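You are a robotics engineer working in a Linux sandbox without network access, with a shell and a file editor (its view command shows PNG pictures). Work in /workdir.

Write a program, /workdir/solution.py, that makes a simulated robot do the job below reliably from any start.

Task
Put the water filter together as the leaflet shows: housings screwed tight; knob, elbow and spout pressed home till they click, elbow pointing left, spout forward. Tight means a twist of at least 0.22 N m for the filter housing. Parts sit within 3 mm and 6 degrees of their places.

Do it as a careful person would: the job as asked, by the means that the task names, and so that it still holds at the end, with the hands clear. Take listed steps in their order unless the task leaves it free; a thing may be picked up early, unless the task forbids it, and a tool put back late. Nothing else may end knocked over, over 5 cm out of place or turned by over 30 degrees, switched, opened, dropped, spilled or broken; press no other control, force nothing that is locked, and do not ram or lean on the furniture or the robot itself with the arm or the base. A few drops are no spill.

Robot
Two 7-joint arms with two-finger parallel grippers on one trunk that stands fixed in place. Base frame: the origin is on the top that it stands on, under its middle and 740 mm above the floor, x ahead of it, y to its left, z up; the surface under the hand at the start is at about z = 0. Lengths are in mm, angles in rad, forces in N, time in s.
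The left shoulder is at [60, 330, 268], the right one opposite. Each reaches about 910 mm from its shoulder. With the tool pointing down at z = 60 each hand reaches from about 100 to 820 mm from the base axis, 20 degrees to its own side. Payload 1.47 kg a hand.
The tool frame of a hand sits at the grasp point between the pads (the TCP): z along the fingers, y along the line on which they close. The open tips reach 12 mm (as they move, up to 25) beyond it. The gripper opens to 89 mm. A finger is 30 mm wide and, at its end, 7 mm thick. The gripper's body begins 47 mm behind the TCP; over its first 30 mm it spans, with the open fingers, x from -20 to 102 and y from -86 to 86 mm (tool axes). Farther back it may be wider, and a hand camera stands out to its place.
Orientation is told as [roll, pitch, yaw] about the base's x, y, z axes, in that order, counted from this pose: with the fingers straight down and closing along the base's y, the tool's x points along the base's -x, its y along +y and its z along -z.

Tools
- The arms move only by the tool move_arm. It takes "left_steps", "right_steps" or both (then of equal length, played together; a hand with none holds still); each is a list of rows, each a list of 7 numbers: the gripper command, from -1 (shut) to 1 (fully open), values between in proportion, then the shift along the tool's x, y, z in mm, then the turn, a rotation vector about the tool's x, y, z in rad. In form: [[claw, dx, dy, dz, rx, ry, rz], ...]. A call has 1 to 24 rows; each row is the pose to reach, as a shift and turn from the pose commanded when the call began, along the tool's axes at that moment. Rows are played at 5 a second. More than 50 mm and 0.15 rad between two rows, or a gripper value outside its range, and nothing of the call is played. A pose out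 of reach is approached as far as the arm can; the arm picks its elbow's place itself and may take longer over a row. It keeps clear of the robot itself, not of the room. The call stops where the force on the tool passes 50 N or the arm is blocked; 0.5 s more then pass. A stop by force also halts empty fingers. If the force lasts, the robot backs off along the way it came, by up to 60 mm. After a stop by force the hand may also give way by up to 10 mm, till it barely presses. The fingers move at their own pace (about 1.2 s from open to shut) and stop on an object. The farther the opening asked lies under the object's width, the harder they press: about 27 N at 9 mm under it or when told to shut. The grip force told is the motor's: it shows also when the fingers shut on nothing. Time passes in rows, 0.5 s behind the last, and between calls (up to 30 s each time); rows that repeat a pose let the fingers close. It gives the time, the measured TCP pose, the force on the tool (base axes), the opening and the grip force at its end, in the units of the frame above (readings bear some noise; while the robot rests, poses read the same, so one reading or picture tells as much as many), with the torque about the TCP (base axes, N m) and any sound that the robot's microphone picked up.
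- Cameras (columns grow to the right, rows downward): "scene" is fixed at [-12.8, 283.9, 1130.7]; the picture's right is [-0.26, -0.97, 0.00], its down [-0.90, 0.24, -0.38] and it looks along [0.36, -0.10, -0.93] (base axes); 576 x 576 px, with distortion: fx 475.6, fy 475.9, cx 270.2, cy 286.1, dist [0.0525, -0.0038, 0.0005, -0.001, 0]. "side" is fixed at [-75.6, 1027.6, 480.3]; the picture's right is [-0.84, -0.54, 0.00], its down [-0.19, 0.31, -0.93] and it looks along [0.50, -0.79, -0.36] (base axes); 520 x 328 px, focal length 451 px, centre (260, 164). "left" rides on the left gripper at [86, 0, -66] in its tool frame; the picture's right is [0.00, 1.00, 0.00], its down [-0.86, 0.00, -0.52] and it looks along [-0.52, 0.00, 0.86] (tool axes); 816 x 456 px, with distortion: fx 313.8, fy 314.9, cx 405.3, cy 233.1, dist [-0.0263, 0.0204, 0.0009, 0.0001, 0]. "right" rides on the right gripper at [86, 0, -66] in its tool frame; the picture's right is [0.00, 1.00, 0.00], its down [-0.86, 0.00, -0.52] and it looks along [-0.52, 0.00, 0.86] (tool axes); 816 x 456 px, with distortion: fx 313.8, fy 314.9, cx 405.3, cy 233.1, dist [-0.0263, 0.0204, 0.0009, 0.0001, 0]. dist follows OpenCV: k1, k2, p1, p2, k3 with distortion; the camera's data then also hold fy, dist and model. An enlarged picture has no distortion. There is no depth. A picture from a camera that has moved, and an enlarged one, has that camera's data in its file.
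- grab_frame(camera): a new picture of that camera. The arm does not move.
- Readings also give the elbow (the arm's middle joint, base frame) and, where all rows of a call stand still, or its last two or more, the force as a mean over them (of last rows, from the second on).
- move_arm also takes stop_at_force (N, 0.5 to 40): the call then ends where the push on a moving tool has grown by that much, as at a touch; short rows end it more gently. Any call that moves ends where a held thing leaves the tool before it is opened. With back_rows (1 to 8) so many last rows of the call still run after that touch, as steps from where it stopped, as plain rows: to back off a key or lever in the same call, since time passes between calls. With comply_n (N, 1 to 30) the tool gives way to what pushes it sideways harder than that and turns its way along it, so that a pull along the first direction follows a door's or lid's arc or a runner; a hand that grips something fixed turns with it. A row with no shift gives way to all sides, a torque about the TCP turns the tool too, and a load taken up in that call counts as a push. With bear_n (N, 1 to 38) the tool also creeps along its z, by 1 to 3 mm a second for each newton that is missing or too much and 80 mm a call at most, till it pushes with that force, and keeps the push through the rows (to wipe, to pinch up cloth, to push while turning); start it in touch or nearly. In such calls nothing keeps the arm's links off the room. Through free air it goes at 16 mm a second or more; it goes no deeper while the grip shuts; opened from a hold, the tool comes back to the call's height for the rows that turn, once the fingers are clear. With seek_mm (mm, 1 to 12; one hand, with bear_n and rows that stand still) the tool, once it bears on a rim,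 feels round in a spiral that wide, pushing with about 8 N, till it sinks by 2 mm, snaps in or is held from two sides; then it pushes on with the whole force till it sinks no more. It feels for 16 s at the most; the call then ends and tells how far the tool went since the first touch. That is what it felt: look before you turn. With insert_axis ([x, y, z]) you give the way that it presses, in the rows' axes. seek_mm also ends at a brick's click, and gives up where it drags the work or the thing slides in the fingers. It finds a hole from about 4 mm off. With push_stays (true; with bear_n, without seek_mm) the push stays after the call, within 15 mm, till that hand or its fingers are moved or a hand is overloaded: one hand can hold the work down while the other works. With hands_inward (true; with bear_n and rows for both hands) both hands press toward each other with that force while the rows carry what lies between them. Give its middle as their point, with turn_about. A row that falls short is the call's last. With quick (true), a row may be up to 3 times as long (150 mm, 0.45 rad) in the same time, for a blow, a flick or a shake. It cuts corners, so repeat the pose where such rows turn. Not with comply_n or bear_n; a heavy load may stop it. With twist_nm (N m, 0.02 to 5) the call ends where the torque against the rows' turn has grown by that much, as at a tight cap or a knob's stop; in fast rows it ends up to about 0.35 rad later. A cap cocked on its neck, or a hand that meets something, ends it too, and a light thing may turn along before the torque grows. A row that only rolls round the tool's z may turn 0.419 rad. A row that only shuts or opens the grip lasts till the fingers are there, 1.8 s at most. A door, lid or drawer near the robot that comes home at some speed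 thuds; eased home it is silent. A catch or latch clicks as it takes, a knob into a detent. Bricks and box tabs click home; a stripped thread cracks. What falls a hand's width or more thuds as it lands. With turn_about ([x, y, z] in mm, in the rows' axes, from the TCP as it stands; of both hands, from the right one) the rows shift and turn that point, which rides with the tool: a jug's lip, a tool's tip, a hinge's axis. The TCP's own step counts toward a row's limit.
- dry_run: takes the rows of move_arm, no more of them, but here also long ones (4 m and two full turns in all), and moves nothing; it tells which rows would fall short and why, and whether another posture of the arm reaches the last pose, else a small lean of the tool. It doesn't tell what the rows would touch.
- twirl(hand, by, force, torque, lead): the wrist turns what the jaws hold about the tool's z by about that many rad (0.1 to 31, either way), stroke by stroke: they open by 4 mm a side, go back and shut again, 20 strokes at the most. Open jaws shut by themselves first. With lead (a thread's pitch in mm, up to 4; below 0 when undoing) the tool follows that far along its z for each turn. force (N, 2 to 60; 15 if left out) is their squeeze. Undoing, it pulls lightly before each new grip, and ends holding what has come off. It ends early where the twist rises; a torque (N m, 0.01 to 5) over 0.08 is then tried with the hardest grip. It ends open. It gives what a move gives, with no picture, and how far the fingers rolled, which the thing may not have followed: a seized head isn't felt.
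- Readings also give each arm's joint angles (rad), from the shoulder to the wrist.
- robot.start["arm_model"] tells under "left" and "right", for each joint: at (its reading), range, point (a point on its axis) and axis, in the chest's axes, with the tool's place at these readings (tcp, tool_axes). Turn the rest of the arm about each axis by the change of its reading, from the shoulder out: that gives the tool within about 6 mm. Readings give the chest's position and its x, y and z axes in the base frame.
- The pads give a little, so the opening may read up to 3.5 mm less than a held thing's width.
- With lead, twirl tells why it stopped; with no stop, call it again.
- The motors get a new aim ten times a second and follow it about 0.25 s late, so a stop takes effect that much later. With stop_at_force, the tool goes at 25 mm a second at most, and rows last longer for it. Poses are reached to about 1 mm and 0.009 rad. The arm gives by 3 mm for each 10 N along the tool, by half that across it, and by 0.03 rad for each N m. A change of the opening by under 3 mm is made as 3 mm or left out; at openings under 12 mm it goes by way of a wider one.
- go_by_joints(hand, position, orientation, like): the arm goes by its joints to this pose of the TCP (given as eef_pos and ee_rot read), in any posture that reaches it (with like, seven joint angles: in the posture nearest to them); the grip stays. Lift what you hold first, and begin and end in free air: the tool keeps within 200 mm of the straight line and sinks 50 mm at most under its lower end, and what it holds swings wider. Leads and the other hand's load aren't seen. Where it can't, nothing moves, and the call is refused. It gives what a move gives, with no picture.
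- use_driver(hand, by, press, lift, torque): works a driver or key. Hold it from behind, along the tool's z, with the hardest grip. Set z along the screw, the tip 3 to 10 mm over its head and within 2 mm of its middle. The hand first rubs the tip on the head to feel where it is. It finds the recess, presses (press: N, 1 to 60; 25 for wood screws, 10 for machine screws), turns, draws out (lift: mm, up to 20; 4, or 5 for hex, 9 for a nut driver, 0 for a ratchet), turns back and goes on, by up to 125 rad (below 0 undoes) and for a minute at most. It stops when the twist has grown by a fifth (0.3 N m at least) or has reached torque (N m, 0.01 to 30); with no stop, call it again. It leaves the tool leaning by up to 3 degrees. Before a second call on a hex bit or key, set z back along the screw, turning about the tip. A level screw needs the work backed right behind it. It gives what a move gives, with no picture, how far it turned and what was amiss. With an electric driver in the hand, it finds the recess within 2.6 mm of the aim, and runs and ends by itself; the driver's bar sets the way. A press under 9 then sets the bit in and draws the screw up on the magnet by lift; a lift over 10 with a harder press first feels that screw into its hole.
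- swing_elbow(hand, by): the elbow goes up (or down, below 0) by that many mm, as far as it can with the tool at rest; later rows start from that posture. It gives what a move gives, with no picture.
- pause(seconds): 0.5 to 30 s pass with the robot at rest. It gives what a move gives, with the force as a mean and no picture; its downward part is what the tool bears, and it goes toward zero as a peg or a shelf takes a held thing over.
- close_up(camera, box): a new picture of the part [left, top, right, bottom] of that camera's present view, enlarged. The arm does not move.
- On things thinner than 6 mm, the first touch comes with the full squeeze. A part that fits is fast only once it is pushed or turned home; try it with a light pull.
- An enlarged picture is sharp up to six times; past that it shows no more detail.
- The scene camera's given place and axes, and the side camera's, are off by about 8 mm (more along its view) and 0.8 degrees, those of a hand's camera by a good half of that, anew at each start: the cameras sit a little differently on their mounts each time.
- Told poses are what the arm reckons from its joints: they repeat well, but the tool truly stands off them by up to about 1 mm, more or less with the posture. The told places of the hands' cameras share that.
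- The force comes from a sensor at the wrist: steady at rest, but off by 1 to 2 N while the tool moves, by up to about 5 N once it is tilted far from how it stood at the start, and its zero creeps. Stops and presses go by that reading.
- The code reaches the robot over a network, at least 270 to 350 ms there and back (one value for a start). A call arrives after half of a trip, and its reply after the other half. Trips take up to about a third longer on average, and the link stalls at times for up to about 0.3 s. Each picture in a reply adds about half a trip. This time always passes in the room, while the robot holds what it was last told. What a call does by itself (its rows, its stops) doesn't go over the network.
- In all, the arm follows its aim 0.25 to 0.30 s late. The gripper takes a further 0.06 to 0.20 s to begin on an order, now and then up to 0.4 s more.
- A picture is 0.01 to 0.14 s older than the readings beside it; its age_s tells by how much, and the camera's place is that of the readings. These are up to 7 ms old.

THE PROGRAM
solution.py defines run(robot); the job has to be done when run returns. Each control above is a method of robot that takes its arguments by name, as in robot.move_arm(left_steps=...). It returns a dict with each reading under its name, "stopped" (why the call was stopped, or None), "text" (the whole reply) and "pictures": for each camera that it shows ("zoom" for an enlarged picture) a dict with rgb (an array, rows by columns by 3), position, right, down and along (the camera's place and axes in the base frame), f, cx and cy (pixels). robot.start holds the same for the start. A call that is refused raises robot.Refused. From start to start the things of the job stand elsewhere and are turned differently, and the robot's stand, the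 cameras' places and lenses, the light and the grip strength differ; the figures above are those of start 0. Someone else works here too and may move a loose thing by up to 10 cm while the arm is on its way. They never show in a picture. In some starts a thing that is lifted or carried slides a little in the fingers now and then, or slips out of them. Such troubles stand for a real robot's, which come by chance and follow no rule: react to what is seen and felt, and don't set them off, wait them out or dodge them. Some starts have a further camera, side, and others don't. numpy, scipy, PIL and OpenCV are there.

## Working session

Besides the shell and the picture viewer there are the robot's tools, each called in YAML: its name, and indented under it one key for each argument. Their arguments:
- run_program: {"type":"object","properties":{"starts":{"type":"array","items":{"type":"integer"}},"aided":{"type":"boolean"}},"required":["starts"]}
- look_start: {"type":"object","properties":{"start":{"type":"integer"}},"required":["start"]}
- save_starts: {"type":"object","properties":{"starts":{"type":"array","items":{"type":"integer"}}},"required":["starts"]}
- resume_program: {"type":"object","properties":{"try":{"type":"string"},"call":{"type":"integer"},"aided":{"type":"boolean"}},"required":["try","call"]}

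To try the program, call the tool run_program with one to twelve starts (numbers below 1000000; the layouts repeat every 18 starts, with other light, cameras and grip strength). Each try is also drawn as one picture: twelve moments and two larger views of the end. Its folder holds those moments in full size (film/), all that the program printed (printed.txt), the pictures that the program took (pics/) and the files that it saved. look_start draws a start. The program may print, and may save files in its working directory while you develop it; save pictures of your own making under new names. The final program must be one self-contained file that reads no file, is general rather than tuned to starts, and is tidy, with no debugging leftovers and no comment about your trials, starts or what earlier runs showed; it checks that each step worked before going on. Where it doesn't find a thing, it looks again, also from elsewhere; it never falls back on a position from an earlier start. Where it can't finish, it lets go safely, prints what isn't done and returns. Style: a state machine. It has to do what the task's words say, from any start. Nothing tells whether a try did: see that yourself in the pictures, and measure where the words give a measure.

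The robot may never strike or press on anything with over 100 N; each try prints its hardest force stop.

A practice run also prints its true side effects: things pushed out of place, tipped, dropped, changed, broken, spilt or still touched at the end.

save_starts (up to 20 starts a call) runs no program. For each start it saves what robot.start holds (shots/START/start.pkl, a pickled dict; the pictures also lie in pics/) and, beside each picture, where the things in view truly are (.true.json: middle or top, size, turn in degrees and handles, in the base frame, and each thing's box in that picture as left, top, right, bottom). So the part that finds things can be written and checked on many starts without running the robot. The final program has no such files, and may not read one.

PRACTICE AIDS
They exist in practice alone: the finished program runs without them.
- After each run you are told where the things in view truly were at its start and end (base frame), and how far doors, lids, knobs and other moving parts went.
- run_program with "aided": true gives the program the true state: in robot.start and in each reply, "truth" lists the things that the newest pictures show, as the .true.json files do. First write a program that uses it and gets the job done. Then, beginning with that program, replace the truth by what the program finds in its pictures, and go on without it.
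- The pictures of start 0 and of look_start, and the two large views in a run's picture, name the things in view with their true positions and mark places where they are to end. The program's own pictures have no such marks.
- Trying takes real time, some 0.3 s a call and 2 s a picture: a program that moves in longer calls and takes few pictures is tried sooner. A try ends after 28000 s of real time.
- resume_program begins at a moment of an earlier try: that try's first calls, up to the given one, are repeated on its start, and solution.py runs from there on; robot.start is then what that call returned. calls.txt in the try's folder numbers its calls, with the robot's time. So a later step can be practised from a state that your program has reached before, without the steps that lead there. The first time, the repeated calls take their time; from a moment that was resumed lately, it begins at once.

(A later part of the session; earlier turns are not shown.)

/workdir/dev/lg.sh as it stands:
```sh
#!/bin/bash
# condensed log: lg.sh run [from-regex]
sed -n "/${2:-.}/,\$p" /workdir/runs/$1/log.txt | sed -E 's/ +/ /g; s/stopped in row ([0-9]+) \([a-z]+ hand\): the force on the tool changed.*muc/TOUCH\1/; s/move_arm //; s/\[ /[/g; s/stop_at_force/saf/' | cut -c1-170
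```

```bash
cd /workdir/dev; for r in 37 40 99 103; do echo == $r; ./lg.sh 027_start$r "CARRY.*spout" | sed '/CHOOSE.*\(knob\|hous\)/,$d' | grep -v -E "^\[.*(CARRY|INSPECT|CHOOSE)|^ to |true " | head -64 | cut -c1-150; done
```

```text
== 37
[85 t161 cpu35] ALIGN right spout
 fit 5 find_again m0.73 n369 moved [-0.4 1.4 -0.5] [-0.1 -0. 0.2] -> [375.4 -282.5 -0.5] [-0.1 -0. 24.3]
 fit 6 measure_hold m0.40 n58 moved [-0.4 1. -1.3] [2. 0.8 -0.6] -> [504.4 -210. 233.3] [-0.2 2.1 -66.3]
 fit 7 measure_hold m0.57 n70 moved [-0. -0.6 -3.1] [6.3 2.6 -0.2] -> [504.8 -211.7 231.5] [-0.1 6.7 -65.9]
 fit 8 measure_hold m0.65 n85 moved [-0. 0.1 -1. ] [5.4 2.1 1.4] -> [504.8 -211. 219.7] [0.1 5.7 -64.3]
 #90 {'saf': 6} at [502.1 -206.5 209.6] op 10.0 F[0.3 -0.4 -0.4] T[0.07, 0.04, 0.0] tip [-1.1 -0.2 12.3]
 fit 9 find_again m0.75 n351 moved [-0.5 -0.2 -0.6] [0. 0. -0.2] -> [374.9 -282.6 -0.6] [0. 0. 24.2]
 fit 10 measure_hold m0.55 n68 moved [-0.1 0.1 -2.1] [1.4 0.7 0.4] -> [502.8 -208.9 191.7] [0. 1.8 -65.4]
 #95 {'saf': 6} at [502.7 -206.9 203.4] op 10.0 F[0.2 -0.4 -0.6] T[0.07, 0.03, 0.0] tip [0.2 0.9 4.2]
[95 t173 cpu36] PRESS right spout
 #96 {'saf': 3} at [502.7 -207.1 197.3] op 10.0 F[0.3 -0.5 0.6] T[0.07, 0.07, 0.0] TOUCH7 tip [0.4 0.8 -1.9]
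 #97 {'saf': 6} at [503.3 -206.5 197.5] op 10.0 F[0.2 -0.7 0.7] T[0.06, 0.11, 0.0] TOUCH5 tip [0.1 1.6 -1.7]
 fit 11 measure_hold m0.72 n90 moved [0.3 -0.2 -0. ] [-1.1 0.5 -1.4] -> [527.3 -199.4 186.2] [-1. -1.1 -67.2]
 fit 12 sight_socket m0.50 n31 moved [0.5 -0.1 -0. ] [-0. 0. 0.] -> [503.8 -209.8 -0.6] [0. 0. 24.2]
 fit 13 sight_socket m0.44 n35 moved [1.1 -0.2 0. ] [0. -0. 0.] -> [526.9 -203.1 65.8] [-1. -1.1 -67.4]
 #105 {'saf': 3} at [501.3 -207. 196.7] op 10.0 F[0.4 -0.5 -0.7] T[0.08, 0.08, 0.0] TOUCH5 tip [-0. -0. -0.8]
 #106 {'saf': 6} at [500.9 -206.8 189.4] op 10.0 F[0.3 -0.6 -0.5] T[0.09, 0.05, 0.0] tip [-0.4 -0.3 -8.1]
 #107 {'saf': 7} at [501.1 -206.8 187.3] op 10.0 F[0.3 -0.4 -0.5] T[0.07, 0.05, 0.0] tip [-0.3 -0.1 -10.2]
IN; again
[110 t195 cpu36] ALIGN right spout
 fit 14 find_again m0.72 n360 moved [-0.2 0.4 -0.1] [-0.1 -0.1 0.3] -> [375.2 -282.3 -0.1] [-0.1 -0.1 24.4]
 fit 15 measure_hold m0.69 n84 moved [-0.2 -0.1 0.8] [0.2 0.1 -0.1] -> [504. -209.9 237.3] [-0. 0.2 -65.7]
 #115 {'saf': 6} at [500.8 -206. 209.4] op 10.0 F[0.3 -0.8 -0.1] T[0.14, 0.05, 0.01] tip [-0. -0.2 12. ]
 fit 16 find_again m0.74 n334 moved [0. -0.2 -0.5] [0. 0. -0.2] -> [375.2 -282.5 -0.5] [0. 0. 24.3]
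 fit 17 measure_hold m0.61 n76 moved [-0.1 0.1 -0.9] [0.1 -0.1 -0. ] -> [502.8 -208.8 192.8] [0.1 0.2 -65.7]
 #120 {'saf': 6} at [500.9 -206.6 201.3] op 10.0 F[0.1 -0.5 -0.6] T[0.08, 0.02, 0.0] tip [0.1 -0.5 3.5]
[120 t206 cpu37] PRESS right spout
 #121 {'saf': 3} at [501. -206.5 189.6] op 10.0 F[0.2 -0.6 -0.5] T[0.09, 0.04, 0.01] tip [0.1 -0.4 -8.2]
 #122 {'saf': 7} at [501.3 -206.4 186.9] op 10.0 F[0.2 -0.6 -0.6] T[0.11, 0.04, 0.01] tip [0.1 -0.1 -10.9]
IN; again
[125 t215 cpu37] ALIGN right spout
 fit 18 find_again m0.74 n367 moved [0.1 0. -0.3] [-0.1 -0.1 0.1] -> [375.3 -282.5 -0.3] [-0.1 -0. 24.4]
 fit 19 measure_hold m0.58 n73 moved [0.1 -0. -0.7] [0.2 0.2 -0.1] -> [503.4 -210.1 236.1] [-0.1 0. -65.9]
 #130 {'saf': 6} at [501. -205.6 210. ] op 10.0 F[0.2 -0.6 -0.5] T[0.1, 0.03, 0.01] tip [-0.7 -0.2 11.2]
 fit 20 find_again m0.75 n335 moved [-0.4 -0.2 -0.5] [0. 0. -0.1] -> [374.9 -282.7 -0.5] [0. 0. 24.2]
 fit 21 measure_hold m0.58 n80 moved [-0.2 -0.9 0.4] [-1.2 -1.3 0.8] -> [503. -209.3 193.7] [0.5 -1.5 -65. ]
 #135 {'saf': 6} at [502.2 -206.2 202.8] op 10.0 F[0.1 -0.5 -0.3] T[0.09, 0.02, 0.0] tip [1. 0.9 4.6]
[135 t226 cpu37] PRESS right spout
 #136 {'saf': 3} at [501.9 -206. 197.6] op 10.0 F[0.3 -0.5 0.4] T[0.08, 0.03, 0.0] TOUCH7 tip [1. 0.7 -0.6]
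 fit 22 measure_hold m0.68 n88 moved [-0.3 -0.2 -0. ] [1.5 0.9 0. ] -> [526.7 -198.6 186.5] [-0.1 2.2 -65.9]
 fit 23 sight_socket m0.54 n33 moved [0.3 -0.4 0. ] [-0. 0. 0.] -> [503.5 -210. -0.5] [0. 0. 24.2]
 fit 24 sight_socket m0.54 n41 moved [0.5 0.1 0. ] [-0. 0. 0.] -> [524.9 -194.6 66.4] [-0.1 2.2 -65.9]
 #144 {'saf': 3} at [502. -205.8 189.6] op 10.0 F[0. -0.5 -0.5] T[0.09, 0.01, 0.01] tip [-0. -0.4 -7.8]
 #145 {'saf': 7} at [502. -206.1 185.9] op 10.0 F[0. -0.4 -0.7] T[0.07, 0.02, 0.01] tip [0.3 -0.5 -11.5]
IN; again
[148 t244 cpu37] ALIGN right spout
 fit 25 find_again m0.73 n366 moved [-0.3 0.8 -0.1] [-0.1 0. 0.1] -> [374.9 -282.3 -0.1] [-0.1 0. 24.3]
 fit 26 measure_hold m0.63 n78 moved [0.4 0.3 0.8] [0.2 0.3 -0.7] -> [504. -210. 237.3] [-0.4 0.4 -66.3]
 #153 {'saf': 6} at [500.6 -205. 209. ] op 10.0 F[0.1 -0.4 -0.6] T[0.06, 0.02, 0.0] tip [-0.1 -0. 12.1]
 fit 27 find_again m0.74 n335 moved [0.4 -0.6 -0.4] [-0. -0. -0.] -> [375.3 -282.9 -0.4] [-0. 0. 24.3]
 fit 28 measure_hold m0.55 n70 moved [-0. 0.1 -1.2] [0.9 0.5 -0.1] -> [503.2 -208.7 193. ] [-0.2 1. -65.8]
 #158 {'saf': 6} at [500.9 -204.9 201.8] op 10.0 F[-0.2 -0.4 -0.6] T[0.07, -0.01, 0.01] tip [-0.7 1.4 4. ]
[158 t255 cpu38] PRESS right spout
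 #159 {'saf': 3} at [501.5 -205.4 197.4] op 10.0 F[0.1 -0.2 0.6] T[0.05, 0.01, 0.01] TOUCH5 tip [0. 1.8 -0.4]
 fit 29 measure_hold m0.52 n65 moved [0.3 -0.3 0. ] [-1.8 -1.2 -0.7] -> [526.3 -198.9 185.9] [0.2 -2.3 -66.1]
 fit 30 sight_socket m0.65 n38 moved [-0. 0.2 -0. ] [-0. -0. 0.] -> [503.5 -209.5 -0.4] [-0. 0. 24.3]
 fit 31 sight_socket m0.61 n47 moved [-1.3 1.8 -0. ] [0. -0. 0.] -> [527.8 -201.2 66.1] [0.3 -2.3 -66.1]
 #167 {'saf': 3} at [502.4 -207.6 190. ] op 10.0 F[0.1 -0.4 -0.5] T[0.03, 0.01, 0.01] tip [-0.6 -0.4 -7.5]
 #168 {'saf': 7} at [502.5 -207.8 186.8] op 10.0 F[0.1 -0.5 -0.4] T[0.04, 0.01, 0.01] tip [-0.4 -0.4 -10.7]
 fit 32 measure_hold m0.64 n77 moved [0.2 -0.2 0. ] [0.8 0.7 0.2] -> [504.1 -209.8 170.9] [-0.6 1.2 -65.4]
 #171 {'saf': 17} at [504.6 -206.5 184.3] op 10.0 F[-1.4 -1. 12.3] T[-0.08, 0.25, 0.0] tip [-2.6 2.1 -13.2]
 #173 {'saf': 24} at [503.4 -209.1 182.4] op 10.0 F[-7.8 -5.6 21.2] T[-0.03, 0.22, -0.05] ['snap'] tip [-0.4 0.4 -15.1]
[174 t277 cpu38] RELEASE right spout
[177 t282 cpu38] VERIFY right spout
== 40
[89 t171 cpu50] ALIGN right spout
 fit 5 find_again m0.74 n374 moved [-1.7 0.1 0.6] [-0.1 0. 0.4] -> [430.7 -62.3 0.6] [0. -0.1 -126.9]
 fit 6 measure_hold m0.61 n75 moved [-1. 0.3 1.2] [1. 1.1 -0.3] -> [353.5 -187.6 238.3] [-0.2 -1.6 142.6]
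 #94 {'saf': 6} at [354.9 -188.9 206.6] op 10.1 F[0.2 -0.1 -0.4] T[0.02, 0.0, 0.01] tip [-0.4 1. 12.1]
 fit 7 find_again m0.78 n369 moved [-0.1 0.3 0.6] [-0.1 0. 0. ] -> [430.6 -62. 0.6] [0.1 -0.1 -126.9]
 fit 8 measure_hold m0.28 n40 moved [-0.2 0. -0.6] [-0.5 1.1 1.1] -> [353.6 -188.7 194.3] [1.3 -0.7 144.2]
 fit 9 measure_hold m0.50 n64 moved [-0.9 0.6 -0.6] [-0.7 -0.7 -0.5] -> [352.9 -188.1 194.3] [0.5 0.8 142.6]
 fit 10 measure_hold m0.56 n76 moved [0.8 0.2 0.1] [1.4 3.5 2. ] -> [354.6 -188.5 181. ] [1.2 -3.7 145. ]
 #99 {'saf': 6} at [355.4 -188.6 199.1] op 10.1 F[-0.3 0.1 -0.4] T[-0.01, -0.05, 0.01] tip [-1.3 0.3 4. ]
[99 t183 cpu50] PRESS right spout
 #100 {'saf': 3} at [356. -188.2 193.3] op 10.1 F[-0.1 -0.4 0.3] T[0.06, 0.0, 0.01] TOUCH7 tip [-1.5 -0.3 -1.8]
 #101 {'saf': 6} at [355.9 -188.1 193.3] op 10.1 F[-0.5 -0.5 0.4] T[0.02, -0.01, 0.0] TOUCH5 tip [-1.4 -0.4 -1.8]
 fit 11 measure_hold m0.63 n79 moved [0.4 0.2 -0. ] [-0.7 -1.8 -0.4] -> [338.2 -208.4 187.5] [-0.6 1.8 142.7]
 fit 12 sight_socket m0.48 n30 moved [-0. -0.1 -0. ] [-0. 0. -0.] -> [353.6 -188. 0.8] [0.1 -0.1 -126.9]
 fit 13 sight_socket m0.36 n32 moved [-0.3 -0.8 -0. ] [0. 0. -0.] -> [341.8 -210.2 67.6] [-0.6 1.8 142.7]
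 #109 {'saf': 3} at [356. -188.3 185.3] op 10.1 F[-0.1 -0.1 -0.5] T[0.09, -0.09, 0.01] tip [-0.1 0. -7.9]
 #110 {'saf': 7} at [355.5 -188.4 182.8] op 10.1 F[0.8 -0.2 -0.6] T[0.09, -0.12, 0.0] tip [-0.2 0.1 -10.4]
IN; again
[113 t203 cpu50] ALIGN right spout
 fit 14 find_again m0.77 n384 moved [0.1 0. 0.4] [0. 0.1 -0.1] -> [430.7 -62. 0.4] [-0.1 -0. -126.9]
 fit 15 measure_hold m0.73 n88 moved [-0.1 0.6 0.6] [0.5 0.7 0.4] -> [353.6 -187.3 238.9] [0.2 -1. 143.5]
 #118 {'saf': 6} at [355.9 -189.3 204.1] op 10.1 F[-0.1 0. -0.5] T[0.01, -0.03, -0.01] tip [-0.5 -0.2 11.8]
 fit 16 find_again m0.76 n355 moved [0.2 0. 0.4] [-0. -0. 0.] -> [430.9 -62. 0.4] [0. -0. -126.9]
 fit 17 measure_hold m0.56 n74 moved [0.3 0.9 -0.2] [-0. 1.3 1.8] -> [354.2 -187.5 194.1] [0.6 -1. 144.8]
 #123 {'saf': 6} at [355. -189.5 196.3] op 10.1 F[-0.3 -0.5 -0.3] T[0.08, -0.05, 0.01] tip [-0.2 0.1 3.8]
[123 t215 cpu51] PRESS right spout
 #124 {'saf': 3} at [355. -189.5 193.2] op 10.1 F[-0.2 -0.3 0.4] T[0.02, -0.01, 0.0] TOUCH5 tip [-0.2 0.1 0.7]
 fit 18 measure_hold m0.66 n86 moved [-0.3 -0.5 -0. ] [-0.9 -2.1 -0.6] -> [337.1 -208.7 187.4] [-0.5 2.4 142.3]
 fit 19 sight_socket m0.48 n30 moved [-0.6 -0.3 0. ] [0. -0. 0.] -> [353.2 -188.3 0.4] [0. -0. -126.9]
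 fit 20 sight_socket m0.55 n43 moved [-0.2 -0.3 -0. ] [-0. 0. -0.] -> [341.6 -211.1 67.4] [-0.5 2.4 142.3]
 #132 {'saf': 3} at [355.9 -188.9 185.4] op 10.1 F[-0.2 -0.1 -0.6] T[0.01, -0.04, 0.0] tip [0.3 -1. -7.7]
 #133 {'saf': 7} at [355.9 -189.1 181.6] op 10.1 F[-0.4 -0.1 -0.7] T[0.02, -0.08, 0.0] tip [0.2 -0.8 -11.5]
IN; again
[136 t233 cpu51] ALIGN right spout
 fit 21 find_again m0.74 n371 moved [0.3 -0.2 0.7] [-0. 0.1 0. ] -> [430.6 -62.5 0.7] [-0.1 -0.1 -126.9]
 fit 22 measure_hold m0.73 n87 moved [-0.2 0.3 1. ] [0.2 0.2 -0.5] -> [352.7 -188.7 238.7] [-0. -0.4 142.4]
 #141 {'saf': 6} at [356.9 -189.9 204.3] op 10.1 F[-0.3 -0.3 -0.8] T[0.05, -0.05, 0.0] tip [-0.5 0.1 11.7]
 fit 23 find_again m0.77 n355 moved [0.2 0.5 0.8] [-0.1 -0. -0.1] -> [430.7 -62. 0.8] [0.1 -0.1 -127. ]
 fit 24 measure_hold m0.56 n74 moved [-0.1 1.1 1. ] [0.4 1.6 1.9] -> [354.2 -187.3 196.1] [0.9 -1.6 145.3]
 #146 {'saf': 6} at [355.7 -189.9 195.6] op 10.1 F[-0.4 -0.4 -0.5] T[0.07, -0.07, 0.0] tip [0.2 -0.1 3.9]
[146 t245 cpu52] PRESS right spout
 #147 {'saf': 3} at [355.8 -189.9 193.4] op 10.1 F[-0.5 -0.4 0.1] T[0.05, -0.02, 0.0] TOUCH5 tip [0.1 -0.2 1.7]
 fit 25 measure_hold m0.63 n83 moved [0.4 -0.1 0. ] [-1.7 -2. -0.2] -> [336.8 -207.7 187.1] [-0. 2.7 142.8]
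 fit 26 sight_socket m0.63 n37 moved [-0.1 -0.4 -0. ] [0. 0. -0.] -> [353.4 -188.2 0.9] [0.1 -0.1 -127. ]
 fit 27 sight_socket m0.50 n40 moved [-0.6 0.5 -0. ] [0. -0. 0.] -> [341.2 -210.9 67.6] [0. 2.8 142.7]
 #155 {'saf': 3} at [356.4 -191.3 185.9] op 10.1 F[-0.3 -0.1 -0.8] T[0.02, -0.05, 0.0] tip [-0.8 -0.3 -7.3]
 #156 {'saf': 7} at [356.2 -191. 182.2] op 10.1 F[-0.8 0.3 -1. ] T[0.03, -0.06, 0.0] tip [-0.1 -0.6 -11. ]
IN; again
[159 t263 cpu52] ALIGN right spout
 fit 28 find_again m0.76 n380 moved [0. -0.1 0.5] [-0.1 0.1 0.1] -> [430.6 -62.5 0.5] [0. -0.1 -126.9]
 fit 29 measure_hold m0.67 n87 moved [-0.5 0.1 1.1] [0.5 0.6 -0.3] -> [352.6 -187.7 238.3] [-0.1 -0.6 142.9]
 #164 {'saf': 6} at [357.4 -191.4 204.8] op 10.1 F[-0.3 -0.3 -0.4] T[0.04, -0.05, -0.01] tip [0.2 0.2 12.9]
 fit 30 find_again m0.76 n367 moved [0.1 0.3 0.2] [-0.1 0. 0. ] -> [430.6 -62.2 0.2] [0.1 -0.1 -126.9]
 fit 31 measure_hold m0.57 n74 moved [-0.2 0.2 1.1] [0.6 0.9 1. ] -> [353.8 -187.9 196.3] [0.3 -1.3 143.9]
 #169 {'saf': 6} at [356.4 -191.1 195.1] op 10.1 F[-0.1 0. -1. ] T[0.0, -0.03, 0.0] tip [-0.1 -0.1 4.4]
[169 t275 cpu52] PRESS right spout
 #170 {'saf': 3} at [357.1 -191.1 193.2] op 10.1 F[-0.7 0.3 0.1] T[-0.01, -0.11, 0.0] TOUCH4 tip [-0.6 -0.5 2.5]
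 fit 32 measure_hold m0.61 n81 moved [0.1 -0.1 -0. ] [-1.3 -1.7 -0.4] -> [337.3 -208. 187.6] [0. 1.8 142.5]
 fit 33 sight_socket m0.39 n26 moved [-0.5 0.4 0. ] [0. -0. 0.] -> [353.1 -187.9 0.4] [0.1 -0.1 -126.9]
 fit 34 sight_socket m0.45 n37 moved [-0.1 0.1 -0. ] [0. -0. 0.] -> [340.2 -210.3 67.4] [0.1 1.8 142.5]
 #178 {'saf': 3} at [356.9 -191.4 185.4] op 10.1 F[-0.4 -0.1 -1.3] T[0.0, -0.08, -0.01] tip [-0.9 -0.4 -7.6]
 #179 {'saf': 7} at [356.8 -191.6 181.7] op 10.1 F[-0.6 0.3 -1.2] T[0.04, -0.05, -0.01] tip [-1. -0.2 -11.3]
 fit 35 measure_hold m0.65 n85 moved [0.1 0.1 -0. ] [-0.4 -0.7 0.1] -> [353.4 -187.8 171.1] [-0.2 1.2 143.4]
 #182 {'saf': 17} at [355.9 -190. 176.6] op 10.1 F[-0.7 5.7 -6. ] T[0.09, 0.01, 0.07] TOUCH9 ['snap'] tip [-0.9 -1.1 -16.4]
== 99
[89 t170 cpu36] ALIGN right spout
 fit 5 find_again m0.74 n371 moved [-2.8 -1.5 -0.1] [-0.1 0.2 0.4] -> [499.1 -10.9 -0.1] [0. -0.2 -161.1]
 fit 6 measure_hold m0.70 n82 moved [-0.6 0.7 -2.7] [0.3 0.1 -1. ] -> [366. -68.3 232.2] [-0.1 -0.3 107.5]
 #94 {'saf': 6} at [366.5 -72.2 209.7] op 10.0 F[-0.1 0.2 0.5] T[-0.03, -0.04, 0.01] tip [0. 0. 11.6]
 fit 7 find_again m0.74 n338 moved [0.7 0.3 -0.4] [-0.2 0.2 -0.1] -> [499.8 -10.5 -0.4] [0.1 -0.2 -161.2]
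 fit 8 measure_hold m0.63 n79 moved [-0.1 0.3 -2. ] [-0. 0. -0.6] -> [365.4 -71.3 192.2] [0.3 -0.2 108.2]
 #99 {'saf': 6} at [365.7 -71.3 203.9] op 10.0 F[-0.1 -0.4 -0.7] T[0.06, -0.02, 0.01] tip [-0.4 0.9 4. ]
[99 t182 cpu36] PRESS right spout
 #100 {'saf': 3} at [366.3 -71.3 194.4] op 10.0 F[-0.7 -0.4 0.9] T[0.04, -0.12, 0.0] TOUCH8 tip [-0.6 0. -5.5]
 #101 {'saf': 6} at [366.6 -71. 194.4] op 10.0 F[-1.3 -0.9 4.2] T[-0.07, 0.02, 0.0] tip [-0.4 -0.1 -5.5]
 #102 {'saf': 7} at [367.4 -70.3 194.2] op 10.0 F[-2.1 -1.4 9.2] T[-0.17, 0.09, 0.01] tip [-0. -1.1 -5.6]
IN; again
[105 t192 cpu37] ALIGN right spout
 fit 9 find_again m0.75 n376 moved [-0.2 -0.6 0.2] [-0.1 0.2 -0. ] -> [499.6 -11.1 0.2] [0. -0.2 -161.2]
 fit 10 measure_hold m0.73 n91 moved [-0.3 0.9 -0.6] [-0.3 0.1 -0. ] -> [365.3 -70. 236.4] [0.3 0.7 108.6]
 #110 {'saf': 6} at [366.8 -73.1 212.7] op 10.0 F[-0.8 -0.2 -0.3] T[0.02, -0.12, 0.0] tip [1.2 -0.5 11.8]
 fit 11 find_again m0.76 n349 moved [-0.1 0.7 -0.2] [-0.2 0.2 0. ] -> [499.4 -10.4 -0.2] [0.1 -0.2 -161.2]
 fit 12 measure_hold m0.69 n86 moved [0.1 0. -1.1] [-0.1 -0. -0.1] -> [365.8 -70.8 193.7] [0.1 -0.3 109.1]
 #115 {'saf': 6} at [366.4 -72.4 205. ] op 10.0 F[-0.2 -0.3 -0.2] T[0.03, -0.04, 0.01] tip [-0.7 0.6 3.3]
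[115 t203 cpu37] PRESS right spout
 #116 {'saf': 3} at [366.3 -72.6 194.4] op 10.0 F[-0.7 -0.7 1.6] T[0.02, -0.04, 0.0] tip [-0.9 1. -7.3]
 #117 {'saf': 7} at [366.7 -72.2 194.4] op 10.0 F[-1.5 -1.3 6.3] T[-0.08, 0.07, 0.0] tip [-0.8 0.5 -7.3]
IN; again
[120 t212 cpu37] ALIGN right spout
 fit 13 find_again m0.74 n375 moved [0. -0.4 -0. ] [-0.1 0.2 -0.1] -> [499.5 -10.8 -0. ] [0. -0.2 -161.3]
 fit 14 measure_hold m0.71 n89 moved [-0.1 0.3 -0.1] [0.1 0. -0.1] -> [365.3 -70. 237.1] [0.1 0.1 108.8]
 #125 {'saf': 6} at [365.9 -73. 213.4] op 10.0 F[-0.2 -0.2 -0.2] T[0.01, -0.04, 0.01] tip [-0.2 0.1 11.5]
 fit 15 find_again m0.76 n349 moved [0.3 0.2 -0.1] [-0.2 0.1 -0. ] -> [499.7 -10.6 -0.1] [0.1 -0.2 -161.3]
 fit 16 measure_hold m0.69 n86 moved [0.1 -0.1 -0.9] [-0.2 -0. 0.1] -> [365.2 -70.8 193.6] [0.1 0.3 109. ]
 #130 {'saf': 6} at [366.3 -72.7 206.8] op 10.0 F[-0.2 -0.2 -0.3] T[0.01, -0.04, 0.0] tip [0.4 1.3 4.2]
[130 t223 cpu38] PRESS right spout
 #131 {'saf': 3} at [366.2 -72.5 194.5] op 10.0 F[0. 0. -0.2] T[-0.02, 0.0, 0.0] tip [0.6 1.6 -8.1]
 #132 {'saf': 7} at [366.2 -72.3 194.1] op 10.0 F[-0.3 -0.4 3.6] T[-0.03, -0.02, 0.0] tip [0.7 0.9 -8.5]
IN; again
[135 t232 cpu38] ALIGN right spout
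 fit 17 find_again m0.75 n379 moved [0. -0.5 0.2] [-0.1 0.1 -0. ] -> [499.8 -11.1 0.2] [0.1 -0.1 -161.3]
 fit 18 measure_hold m0.70 n88 moved [-0.1 0.1 0.2] [0.2 0. -0. ] -> [365.4 -70.4 237.2] [0.1 -0.3 108.4]
 #140 {'saf': 6} at [366.1 -73.3 214.2] op 10.0 F[-0.3 0. -0.3] T[-0.01, -0.05, 0.01] tip [-0.4 -0. 11.7]
 fit 19 find_again m0.75 n345 moved [-0.3 -0. -0.4] [-0.2 0.1 -0. ] -> [499.5 -11.1 -0.4] [0.2 -0.2 -161.3]
 fit 20 measure_hold m0.72 n89 moved [-0.1 0.4 0.3] [-0.3 -0.1 0.1] -> [365.3 -70.8 194.8] [0.1 0.6 109. ]
 #145 {'saf': 6} at [366.2 -73.4 206.4] op 10.0 F[-0.3 -0.2 -0.3] T[0.02, -0.05, 0.0] tip [0.2 0.1 4.5]
[145 t243 cpu38] PRESS right spout
 #146 {'saf': 3} at [366.2 -73.4 194.3] op 10.0 F[0. -0.3 0.2] T[0.04, -0.01, 0.01] tip [0.3 0. -7.6]
 #147 {'saf': 7} at [366.5 -72.9 194.2] op 10.0 F[-1.1 -1.1 6.1] T[-0.12, 0.1, 0.0] tip [0.5 -0.1 -7.7]
 fit 21 measure_hold m0.69 n85 moved [-0.4 0.5 -0. ] [-0.4 0. 0.1] -> [365.1 -69.8 174.4] [0.5 0.5 108.7]
 #150 {'saf': 17} at [368.4 -70.7 190.7] op 10.4 F[-3. -0.3 17.3] T[-0.01, 0.24, -0.02] tip [3.2 -2.8 -11.1]
 #152 {'saf': 24} at [367.9 -70.7 184.9] op 10.0 F[-3.2 -0.5 19.2] T[-0.06, 0.32, 0.0] tip [2.7 -1.9 -17. ]
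 #154 {'saf': 31} at [366.7 -70.2 174.7] op 10.0 F[-4.4 -0.6 21.4] T[-0.05, 0.41, -0.01] tip [3.9 -0.5 -27.2]
[155 t261 cpu38] RELEASE right spout
release: the right arm falls short
[157 t265 cpu38] RECOVER right spout
[158 t266 cpu38] SURVEY right spout
 survey 2 3 views
 found base [498.8 -10.9 -0.3] [0.2 -0.2 -161.3] True T [501. -9. 31.] y-161.0 t0 d[-2.1 -1.8 -0.3]
 found housing [321.1 -223.6 5.6] [-0.7 -0.1 -0.1] True T [321. -222. 57.] y3.0 t0 d[0. -0.9 1.1]
 found housing [223.5 -228.3 6. ] [-0. -1.3 0. ] False T [221. -226. 57.] y3.0 t0 d[1.3 -2.2 1.5]
 found housing [420.3 -217.3 9.2] [0.6 0.3 0. ] False T [421. -217. 57.] y3.0 t0 d[-0.4 -0.9 4.7]
 found knob [273.1 -330.3 14.6] [0.3 89.9 41. ] False T [280. -325. 13.] y-7.0 t0 d[-0.1 0.6 1.6]
 found spout [483.4 -288.5 10.5] [90. -0. -177.5] False T [451. 41. 28.] y-132.0 t103 d[1.2 -262.9 -17.5]
 found elbow [326.3 -316. 23.1] [0.2 0.1 -89.4] True T [326. -325. 28.] y93.0 t0 d[0.4 0.3 3.1]
[169 t290 cpu49] MAKE_ROOM right spout
inspect: the spout is not where it was
[179 t325 cpu52] RECOVER right spout
[180 t328 cpu52] SURVEY right spout
== 103
[107 t197 cpu38] ALIGN right spout
 fit 8 find_again m0.73 n368 moved [0.3 -1.3 0.1] [-0. 0.1 0.2] -> [510.7 -262.3 0.1] [-0. -0.1 -164.3]
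 fit 9 measure_hold m0.55 n65 moved [-0.8 0.6 0.4] [1.9 -0.1 -0.8] -> [372.8 -313.6 237.3] [-0.5 -2. 105.1]
 #112 {'saf': 6} at [373.3 -315.3 206.4] op 10.0 F[0. 0. -0.9] T[-0.02, -0.01, 0.0] tip [1.2 0.6 11.5]
 fit 10 find_again m0.74 n335 moved [-0.2 -0.1 0.4] [-0.1 0.1 -0. ] -> [510.5 -262.4 0.4] [0. -0.1 -164.3]
 fit 11 measure_hold m0.60 n71 moved [-0.1 0.1 0.3] [-1.6 -0.1 0.7] -> [372.6 -315. 194.6] [0.4 1.5 105.9]
 #117 {'saf': 6} at [374.2 -316.5 198.5] op 10.0 F[0.1 0.1 -0.3] T[-0.04, 0.02, -0.01] tip [-0.5 -0.4 3.5]
[117 t209 cpu39] PRESS right spout
 #118 {'saf': 3} at [374.3 -316. 192.3] op 10.0 F[-0.4 0. 0.6] T[-0.05, -0.01, -0.01] TOUCH7 tip [-0.3 -0.5 -2.7]
 #119 {'saf': 6} at [374.7 -316.5 192.3] op 10.0 F[-0.4 0. 0.5] T[0.02, 0.03, -0.01] TOUCH4 tip [-0.6 -0.7 -2.7]
 fit 12 measure_hold m0.53 n63 moved [0.3 -0.3 -0. ] [-1.6 -1.8 -0.5] -> [348.1 -322.7 187.6] [-0.7 2.1 105.3]
 fit 13 sight_socket m0.52 n32 moved [0.5 0.5 -0. ] [0. 0. -0.] -> [373.2 -315.1 0.8] [0. -0.1 -164.3]
 fit 14 sight_socket m0.38 n33 moved [-2. -1. -0.] [0. 0. -0.] -> [349. -327.6 67.8] [-0.7 2.1 105.3]
 #127 {'saf': 3} at [376.3 -314.6 184.7] op 10.0 F[0.1 0.2 -0.5] T[-0.04, 0.01, 0.0] tip [-0.4 -0.6 -7.6]
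 #128 {'saf': 7} at [376.2 -314.6 181.7] op 10.0 F[-0.1 0.1 -0.6] T[-0.02, -0.02, 0.0] tip [-0.3 -0.5 -10.6]
IN; again
[131 t228 cpu39] ALIGN right spout
 fit 15 find_again m0.75 n375 moved [0.1 -0.2 0.3] [0.1 0.1 0. ] -> [511.1 -262.1 0.3] [-0.1 -0.1 -164.3]
 fit 16 measure_hold m0.29 n37 moved [-0.1 0.8 0.9] [2.5 0.6 0.8] -> [373.5 -314. 238.5] [-0. -2.7 106.6]
 fit 17 measure_hold m0.32 n41 moved [0.2 1. -1.4] [3.3 0.8 -1.1] -> [373.8 -313.7 236.2] [-0. -3.5 104.6]
 fit 18 measure_hold m0.47 n61 moved [0. 1.3 2. ] [6.2 1.8 -1. ] -> [373.7 -313.4 225.7] [0.2 -6.6 104.7]
 #136 {'saf': 6} at [375.5 -314.4 216. ] op 10.0 F[-0.5 0.1 -0.4] T[-0.03, -0.08, 0.0] tip [-0.3 0.4 12. ]
 fit 19 find_again m0.74 n340 moved [-0.3 -0.2 0.3] [-0. 0.1 -0. ] -> [510.7 -262.3 0.3] [0. -0.1 -164.4]
 fit 20 measure_hold m0.53 n69 moved [1.2 0.5 -0.3] [-0.5 0.7 0.6] -> [374.5 -315.1 194.3] [0.9 0.2 106.1]
 #141 {'saf': 6} at [374.1 -314.6 208.4] op 10.0 F[0. 0. -0.7] T[-0.03, 0.0, 0.0] tip [-0.6 0.3 4.1]
[141 t240 cpu39] PRESS right spout
 #142 {'saf': 3} at [374.4 -314.9 196. ] op 10.0 F[0.1 0.1 -0.7] T[-0.04, 0.02, -0.01] tip [-1. 0. -8.3]
 #143 {'saf': 7} at [374.6 -314.8 193.5] op 10.0 F[-0.2 0.3 -0.7] T[-0.06, -0.04, -0.01] tip [-1. -0.2 -10.8]
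IN; again
[146 t248 cpu40] ALIGN right spout
 fit 21 find_again m0.76 n382 moved [0.2 0.4 0.1] [0.1 0.1 0. ] -> [511. -262. 0.1] [-0.1 -0.1 -164.3]
 fit 22 measure_hold m0.62 n79 moved [0.1 0.1 -0.2] [-0.1 -0. 0.4] -> [373. -315.3 237.4] [0.2 0.3 106.1]
 #151 {'saf': 6} at [374.4 -314.4 216.6] op 10.0 F[0.2 0.4 -0.7] T[-0.07, 0.02, 0.0] tip [-0. -0.7 12.2]
 fit 23 find_again m0.75 n358 moved [-0.2 -0.2 0.4] [-0. 0.1 0. ] -> [510.8 -262.2 0.4] [0. -0.1 -164.3]
 fit 24 measure_hold m0.67 n87 moved [0.3 -0.9 0.7] [-3.8 -0.6 0.1] -> [374. -316. 195.1] [0.4 3.8 105.7]
 #156 {'saf': 6} at [374.4 -315.1 208. ] op 10.0 F[0.1 0.1 -0.4] T[-0.03, 0.01, -0.01] tip [0.8 -0.3 4. ]
[156 t260 cpu40] PRESS right spout
 #157 {'saf': 3} at [373.8 -315.2 196. ] op 10.0 F[-0.2 0. -0.7] T[-0.02, -0.03, 0.0] tip [0.5 0.6 -8. ]
 #158 {'saf': 7} at [374.2 -315.1 193.3] op 10.0 F[-0.2 -0.2 -0.8] T[0.02, -0.04, 0.0] tip [0.5 -0.1 -10.7]
IN; again
[161 t268 cpu40] ALIGN right spout
 fit 25 find_again m0.73 n369 moved [0.4 0.3 0.2] [0.1 0. 0. ] -> [511.2 -261.9 0.2] [-0.1 -0. -164.3]
 fit 26 measure_hold m0.68 n85 moved [-0. -0.2 1.5] [-0.2 -0.2 -0.2] -> [373.2 -315.1 239.4] [-0.2 0.3 105.5]
 #166 {'saf': 6} at [373.8 -315. 214. ] op 10.0 F[0.2 0.2 -0.6] T[-0.04, 0.03, -0.01] tip [0.3 1. 12. ]
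 fit 27 find_again m0.76 n354 moved [-0.2 0.1 0.2] [0. 0. -0.] -> [511. -261.8 0.2] [-0. -0. -164.3]
 fit 28 measure_hold m0.71 n90 moved [0.1 0.3 0.4] [-0.5 0.1 0.4] -> [373.3 -315. 194.9] [0.4 0.3 105.9]
 #171 {'saf': 6} at [374.3 -315.2 204.9] op 10.0 F[-0.3 -0.1 -1. ] T[0.0, -0.05, 0.0] tip [-0.3 -0.5 3.2]
[171 t280 cpu41] PRESS right spout
 #172 {'saf': 3} at [373.7 -315.2 193.6] op 10.0 F[0.2 0.2 -0.5] T[-0.05, 0.02, 0.0] tip [-0.2 0. -8.1]
 #173 {'saf': 7} at [374.5 -315.4 192.3] op 10.0 F[-0.5 -0.1 2.7] T[-0.07, 0.07, -0.01] tip [-0.9 -0.5 -9.4]
 fit 29 measure_hold m0.70 n88 moved [0.1 0.1 0. ] [0.2 0.2 -0. ] -> [374. -315.2 172.9] [0.2 -0.1 105.8]
 #176 {'saf': 17} at [375.8 -315.6 188.2] op 10.0 F[-2. -0.1 14.7] T[-0.14, 0.25, -0.03] tip [-1. -2. -13.5]
 #178 {'saf': 24} at [376.4 -315.8 182.2] op 10.0 F[-3.1 -0.4 17.3] T[-0.19, 0.37, -0.02] tip [-1.4 -1.9 -19.5]
 #180 {'saf': 31} at [376.2 -315.1 172.5] op 10.0 F[-4.3 -0.9 19.1] T[-0.23, 0.42, -0.02] tip [-1. -1.8 -29.2]
[181 t298 cpu41] RELEASE right spout
 #182 {} at [374.6 -315.8 172.2] op 24.0 F[0. 0. -0.1] T[-0.01, 0.01, 0.0] ['thud']
[184 t303 cpu41] VERIFY right spout
 fit 30 find_again m0.76 n363 moved [-0.1 -0.3 0.1] [0.1 0.1 -0.1] -> [510.8 -262.1 0.1] [-0.1 -0.1 -164.4]
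 fit 31 find_again m0.21 n37 moved [-1.5 -1.5 -0.4] [-2.4 0.6 -5.4] -> [364.1 -289.6 115.8] [1.3 2.1 100.2]
verify: the spout is not where it was
[188 t306 cpu41] RECOVER right spout
[188 t306 cpu41] SURVEY right spout
 survey 2 3 views
 found base [510.5 -261.4 1.5] [-0.1 -0.1 -164.5] True T [511. -262. 31.] y-165.0 t0 d[-0.4 0.6 1.5]
```

```bash
cd /workdir/dev; ls; wc -l p*.py dbg.py; cat b.sh
```

```text
b.sh
bak
ck.sh
dbg.py
e1.py
e10.py
e2.py
e3.py
e4.py
e5.py
e6.py
e7.py
e8.py
e9.py
e_common.py
ed.py
fing.py
k.sh
kin.py
lg.sh
lib0.py
m9l.npy
m9lt.npy
m9r.npy
m9rt.npy
mont.py
mounts.pkl
off.py
p1_geom.py
p2_outline.py
p3_view.py
p4_solids.py
p5_hand.py
p6_things.py
p7_room.py
p8_arm.py
p9_plan.py
pa_job.py
s1.py
sh.py
t1.py
t10.py
t11.py
t12.py
t13.py
t14.py
t15.py
t16.py
t17.py
t18.py
t19.py
t2.py
t20.py
t21.py
t22.py
t23.py
t24.py
t25.py
t26.py
t3.py
t4.py
t5.py
t6.py
t7.py
t8.py
t9.py
tp.py
util.py
x1.py
x2.py
x3.py
    70 p1_geom.py
   103 p2_outline.py
   270 p3_view.py
   108 p4_solids.py
    57 p5_hand.py
   154 p6_things.py
   186 p7_room.py
   228 p8_arm.py
   121 p9_plan.py
   754 pa_job.py
   156 dbg.py
  2207 total
#!/bin/bash
# build solution.py ; "b.sh final" leaves the debug wrapper out
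cd /workdir/dev
if [ "$1" = final ]; then cat $(LC_ALL=C ls p[0-9a-z]_*.py) > ../solution.py; else cat $(LC_ALL=C ls p[0-9a-z]_*.py) dbg.py $@ > ../solution.py; fi
python3 -m py_compile ../solution.py && wc -l ../solution.py; rm -rf ../__pycache__
```

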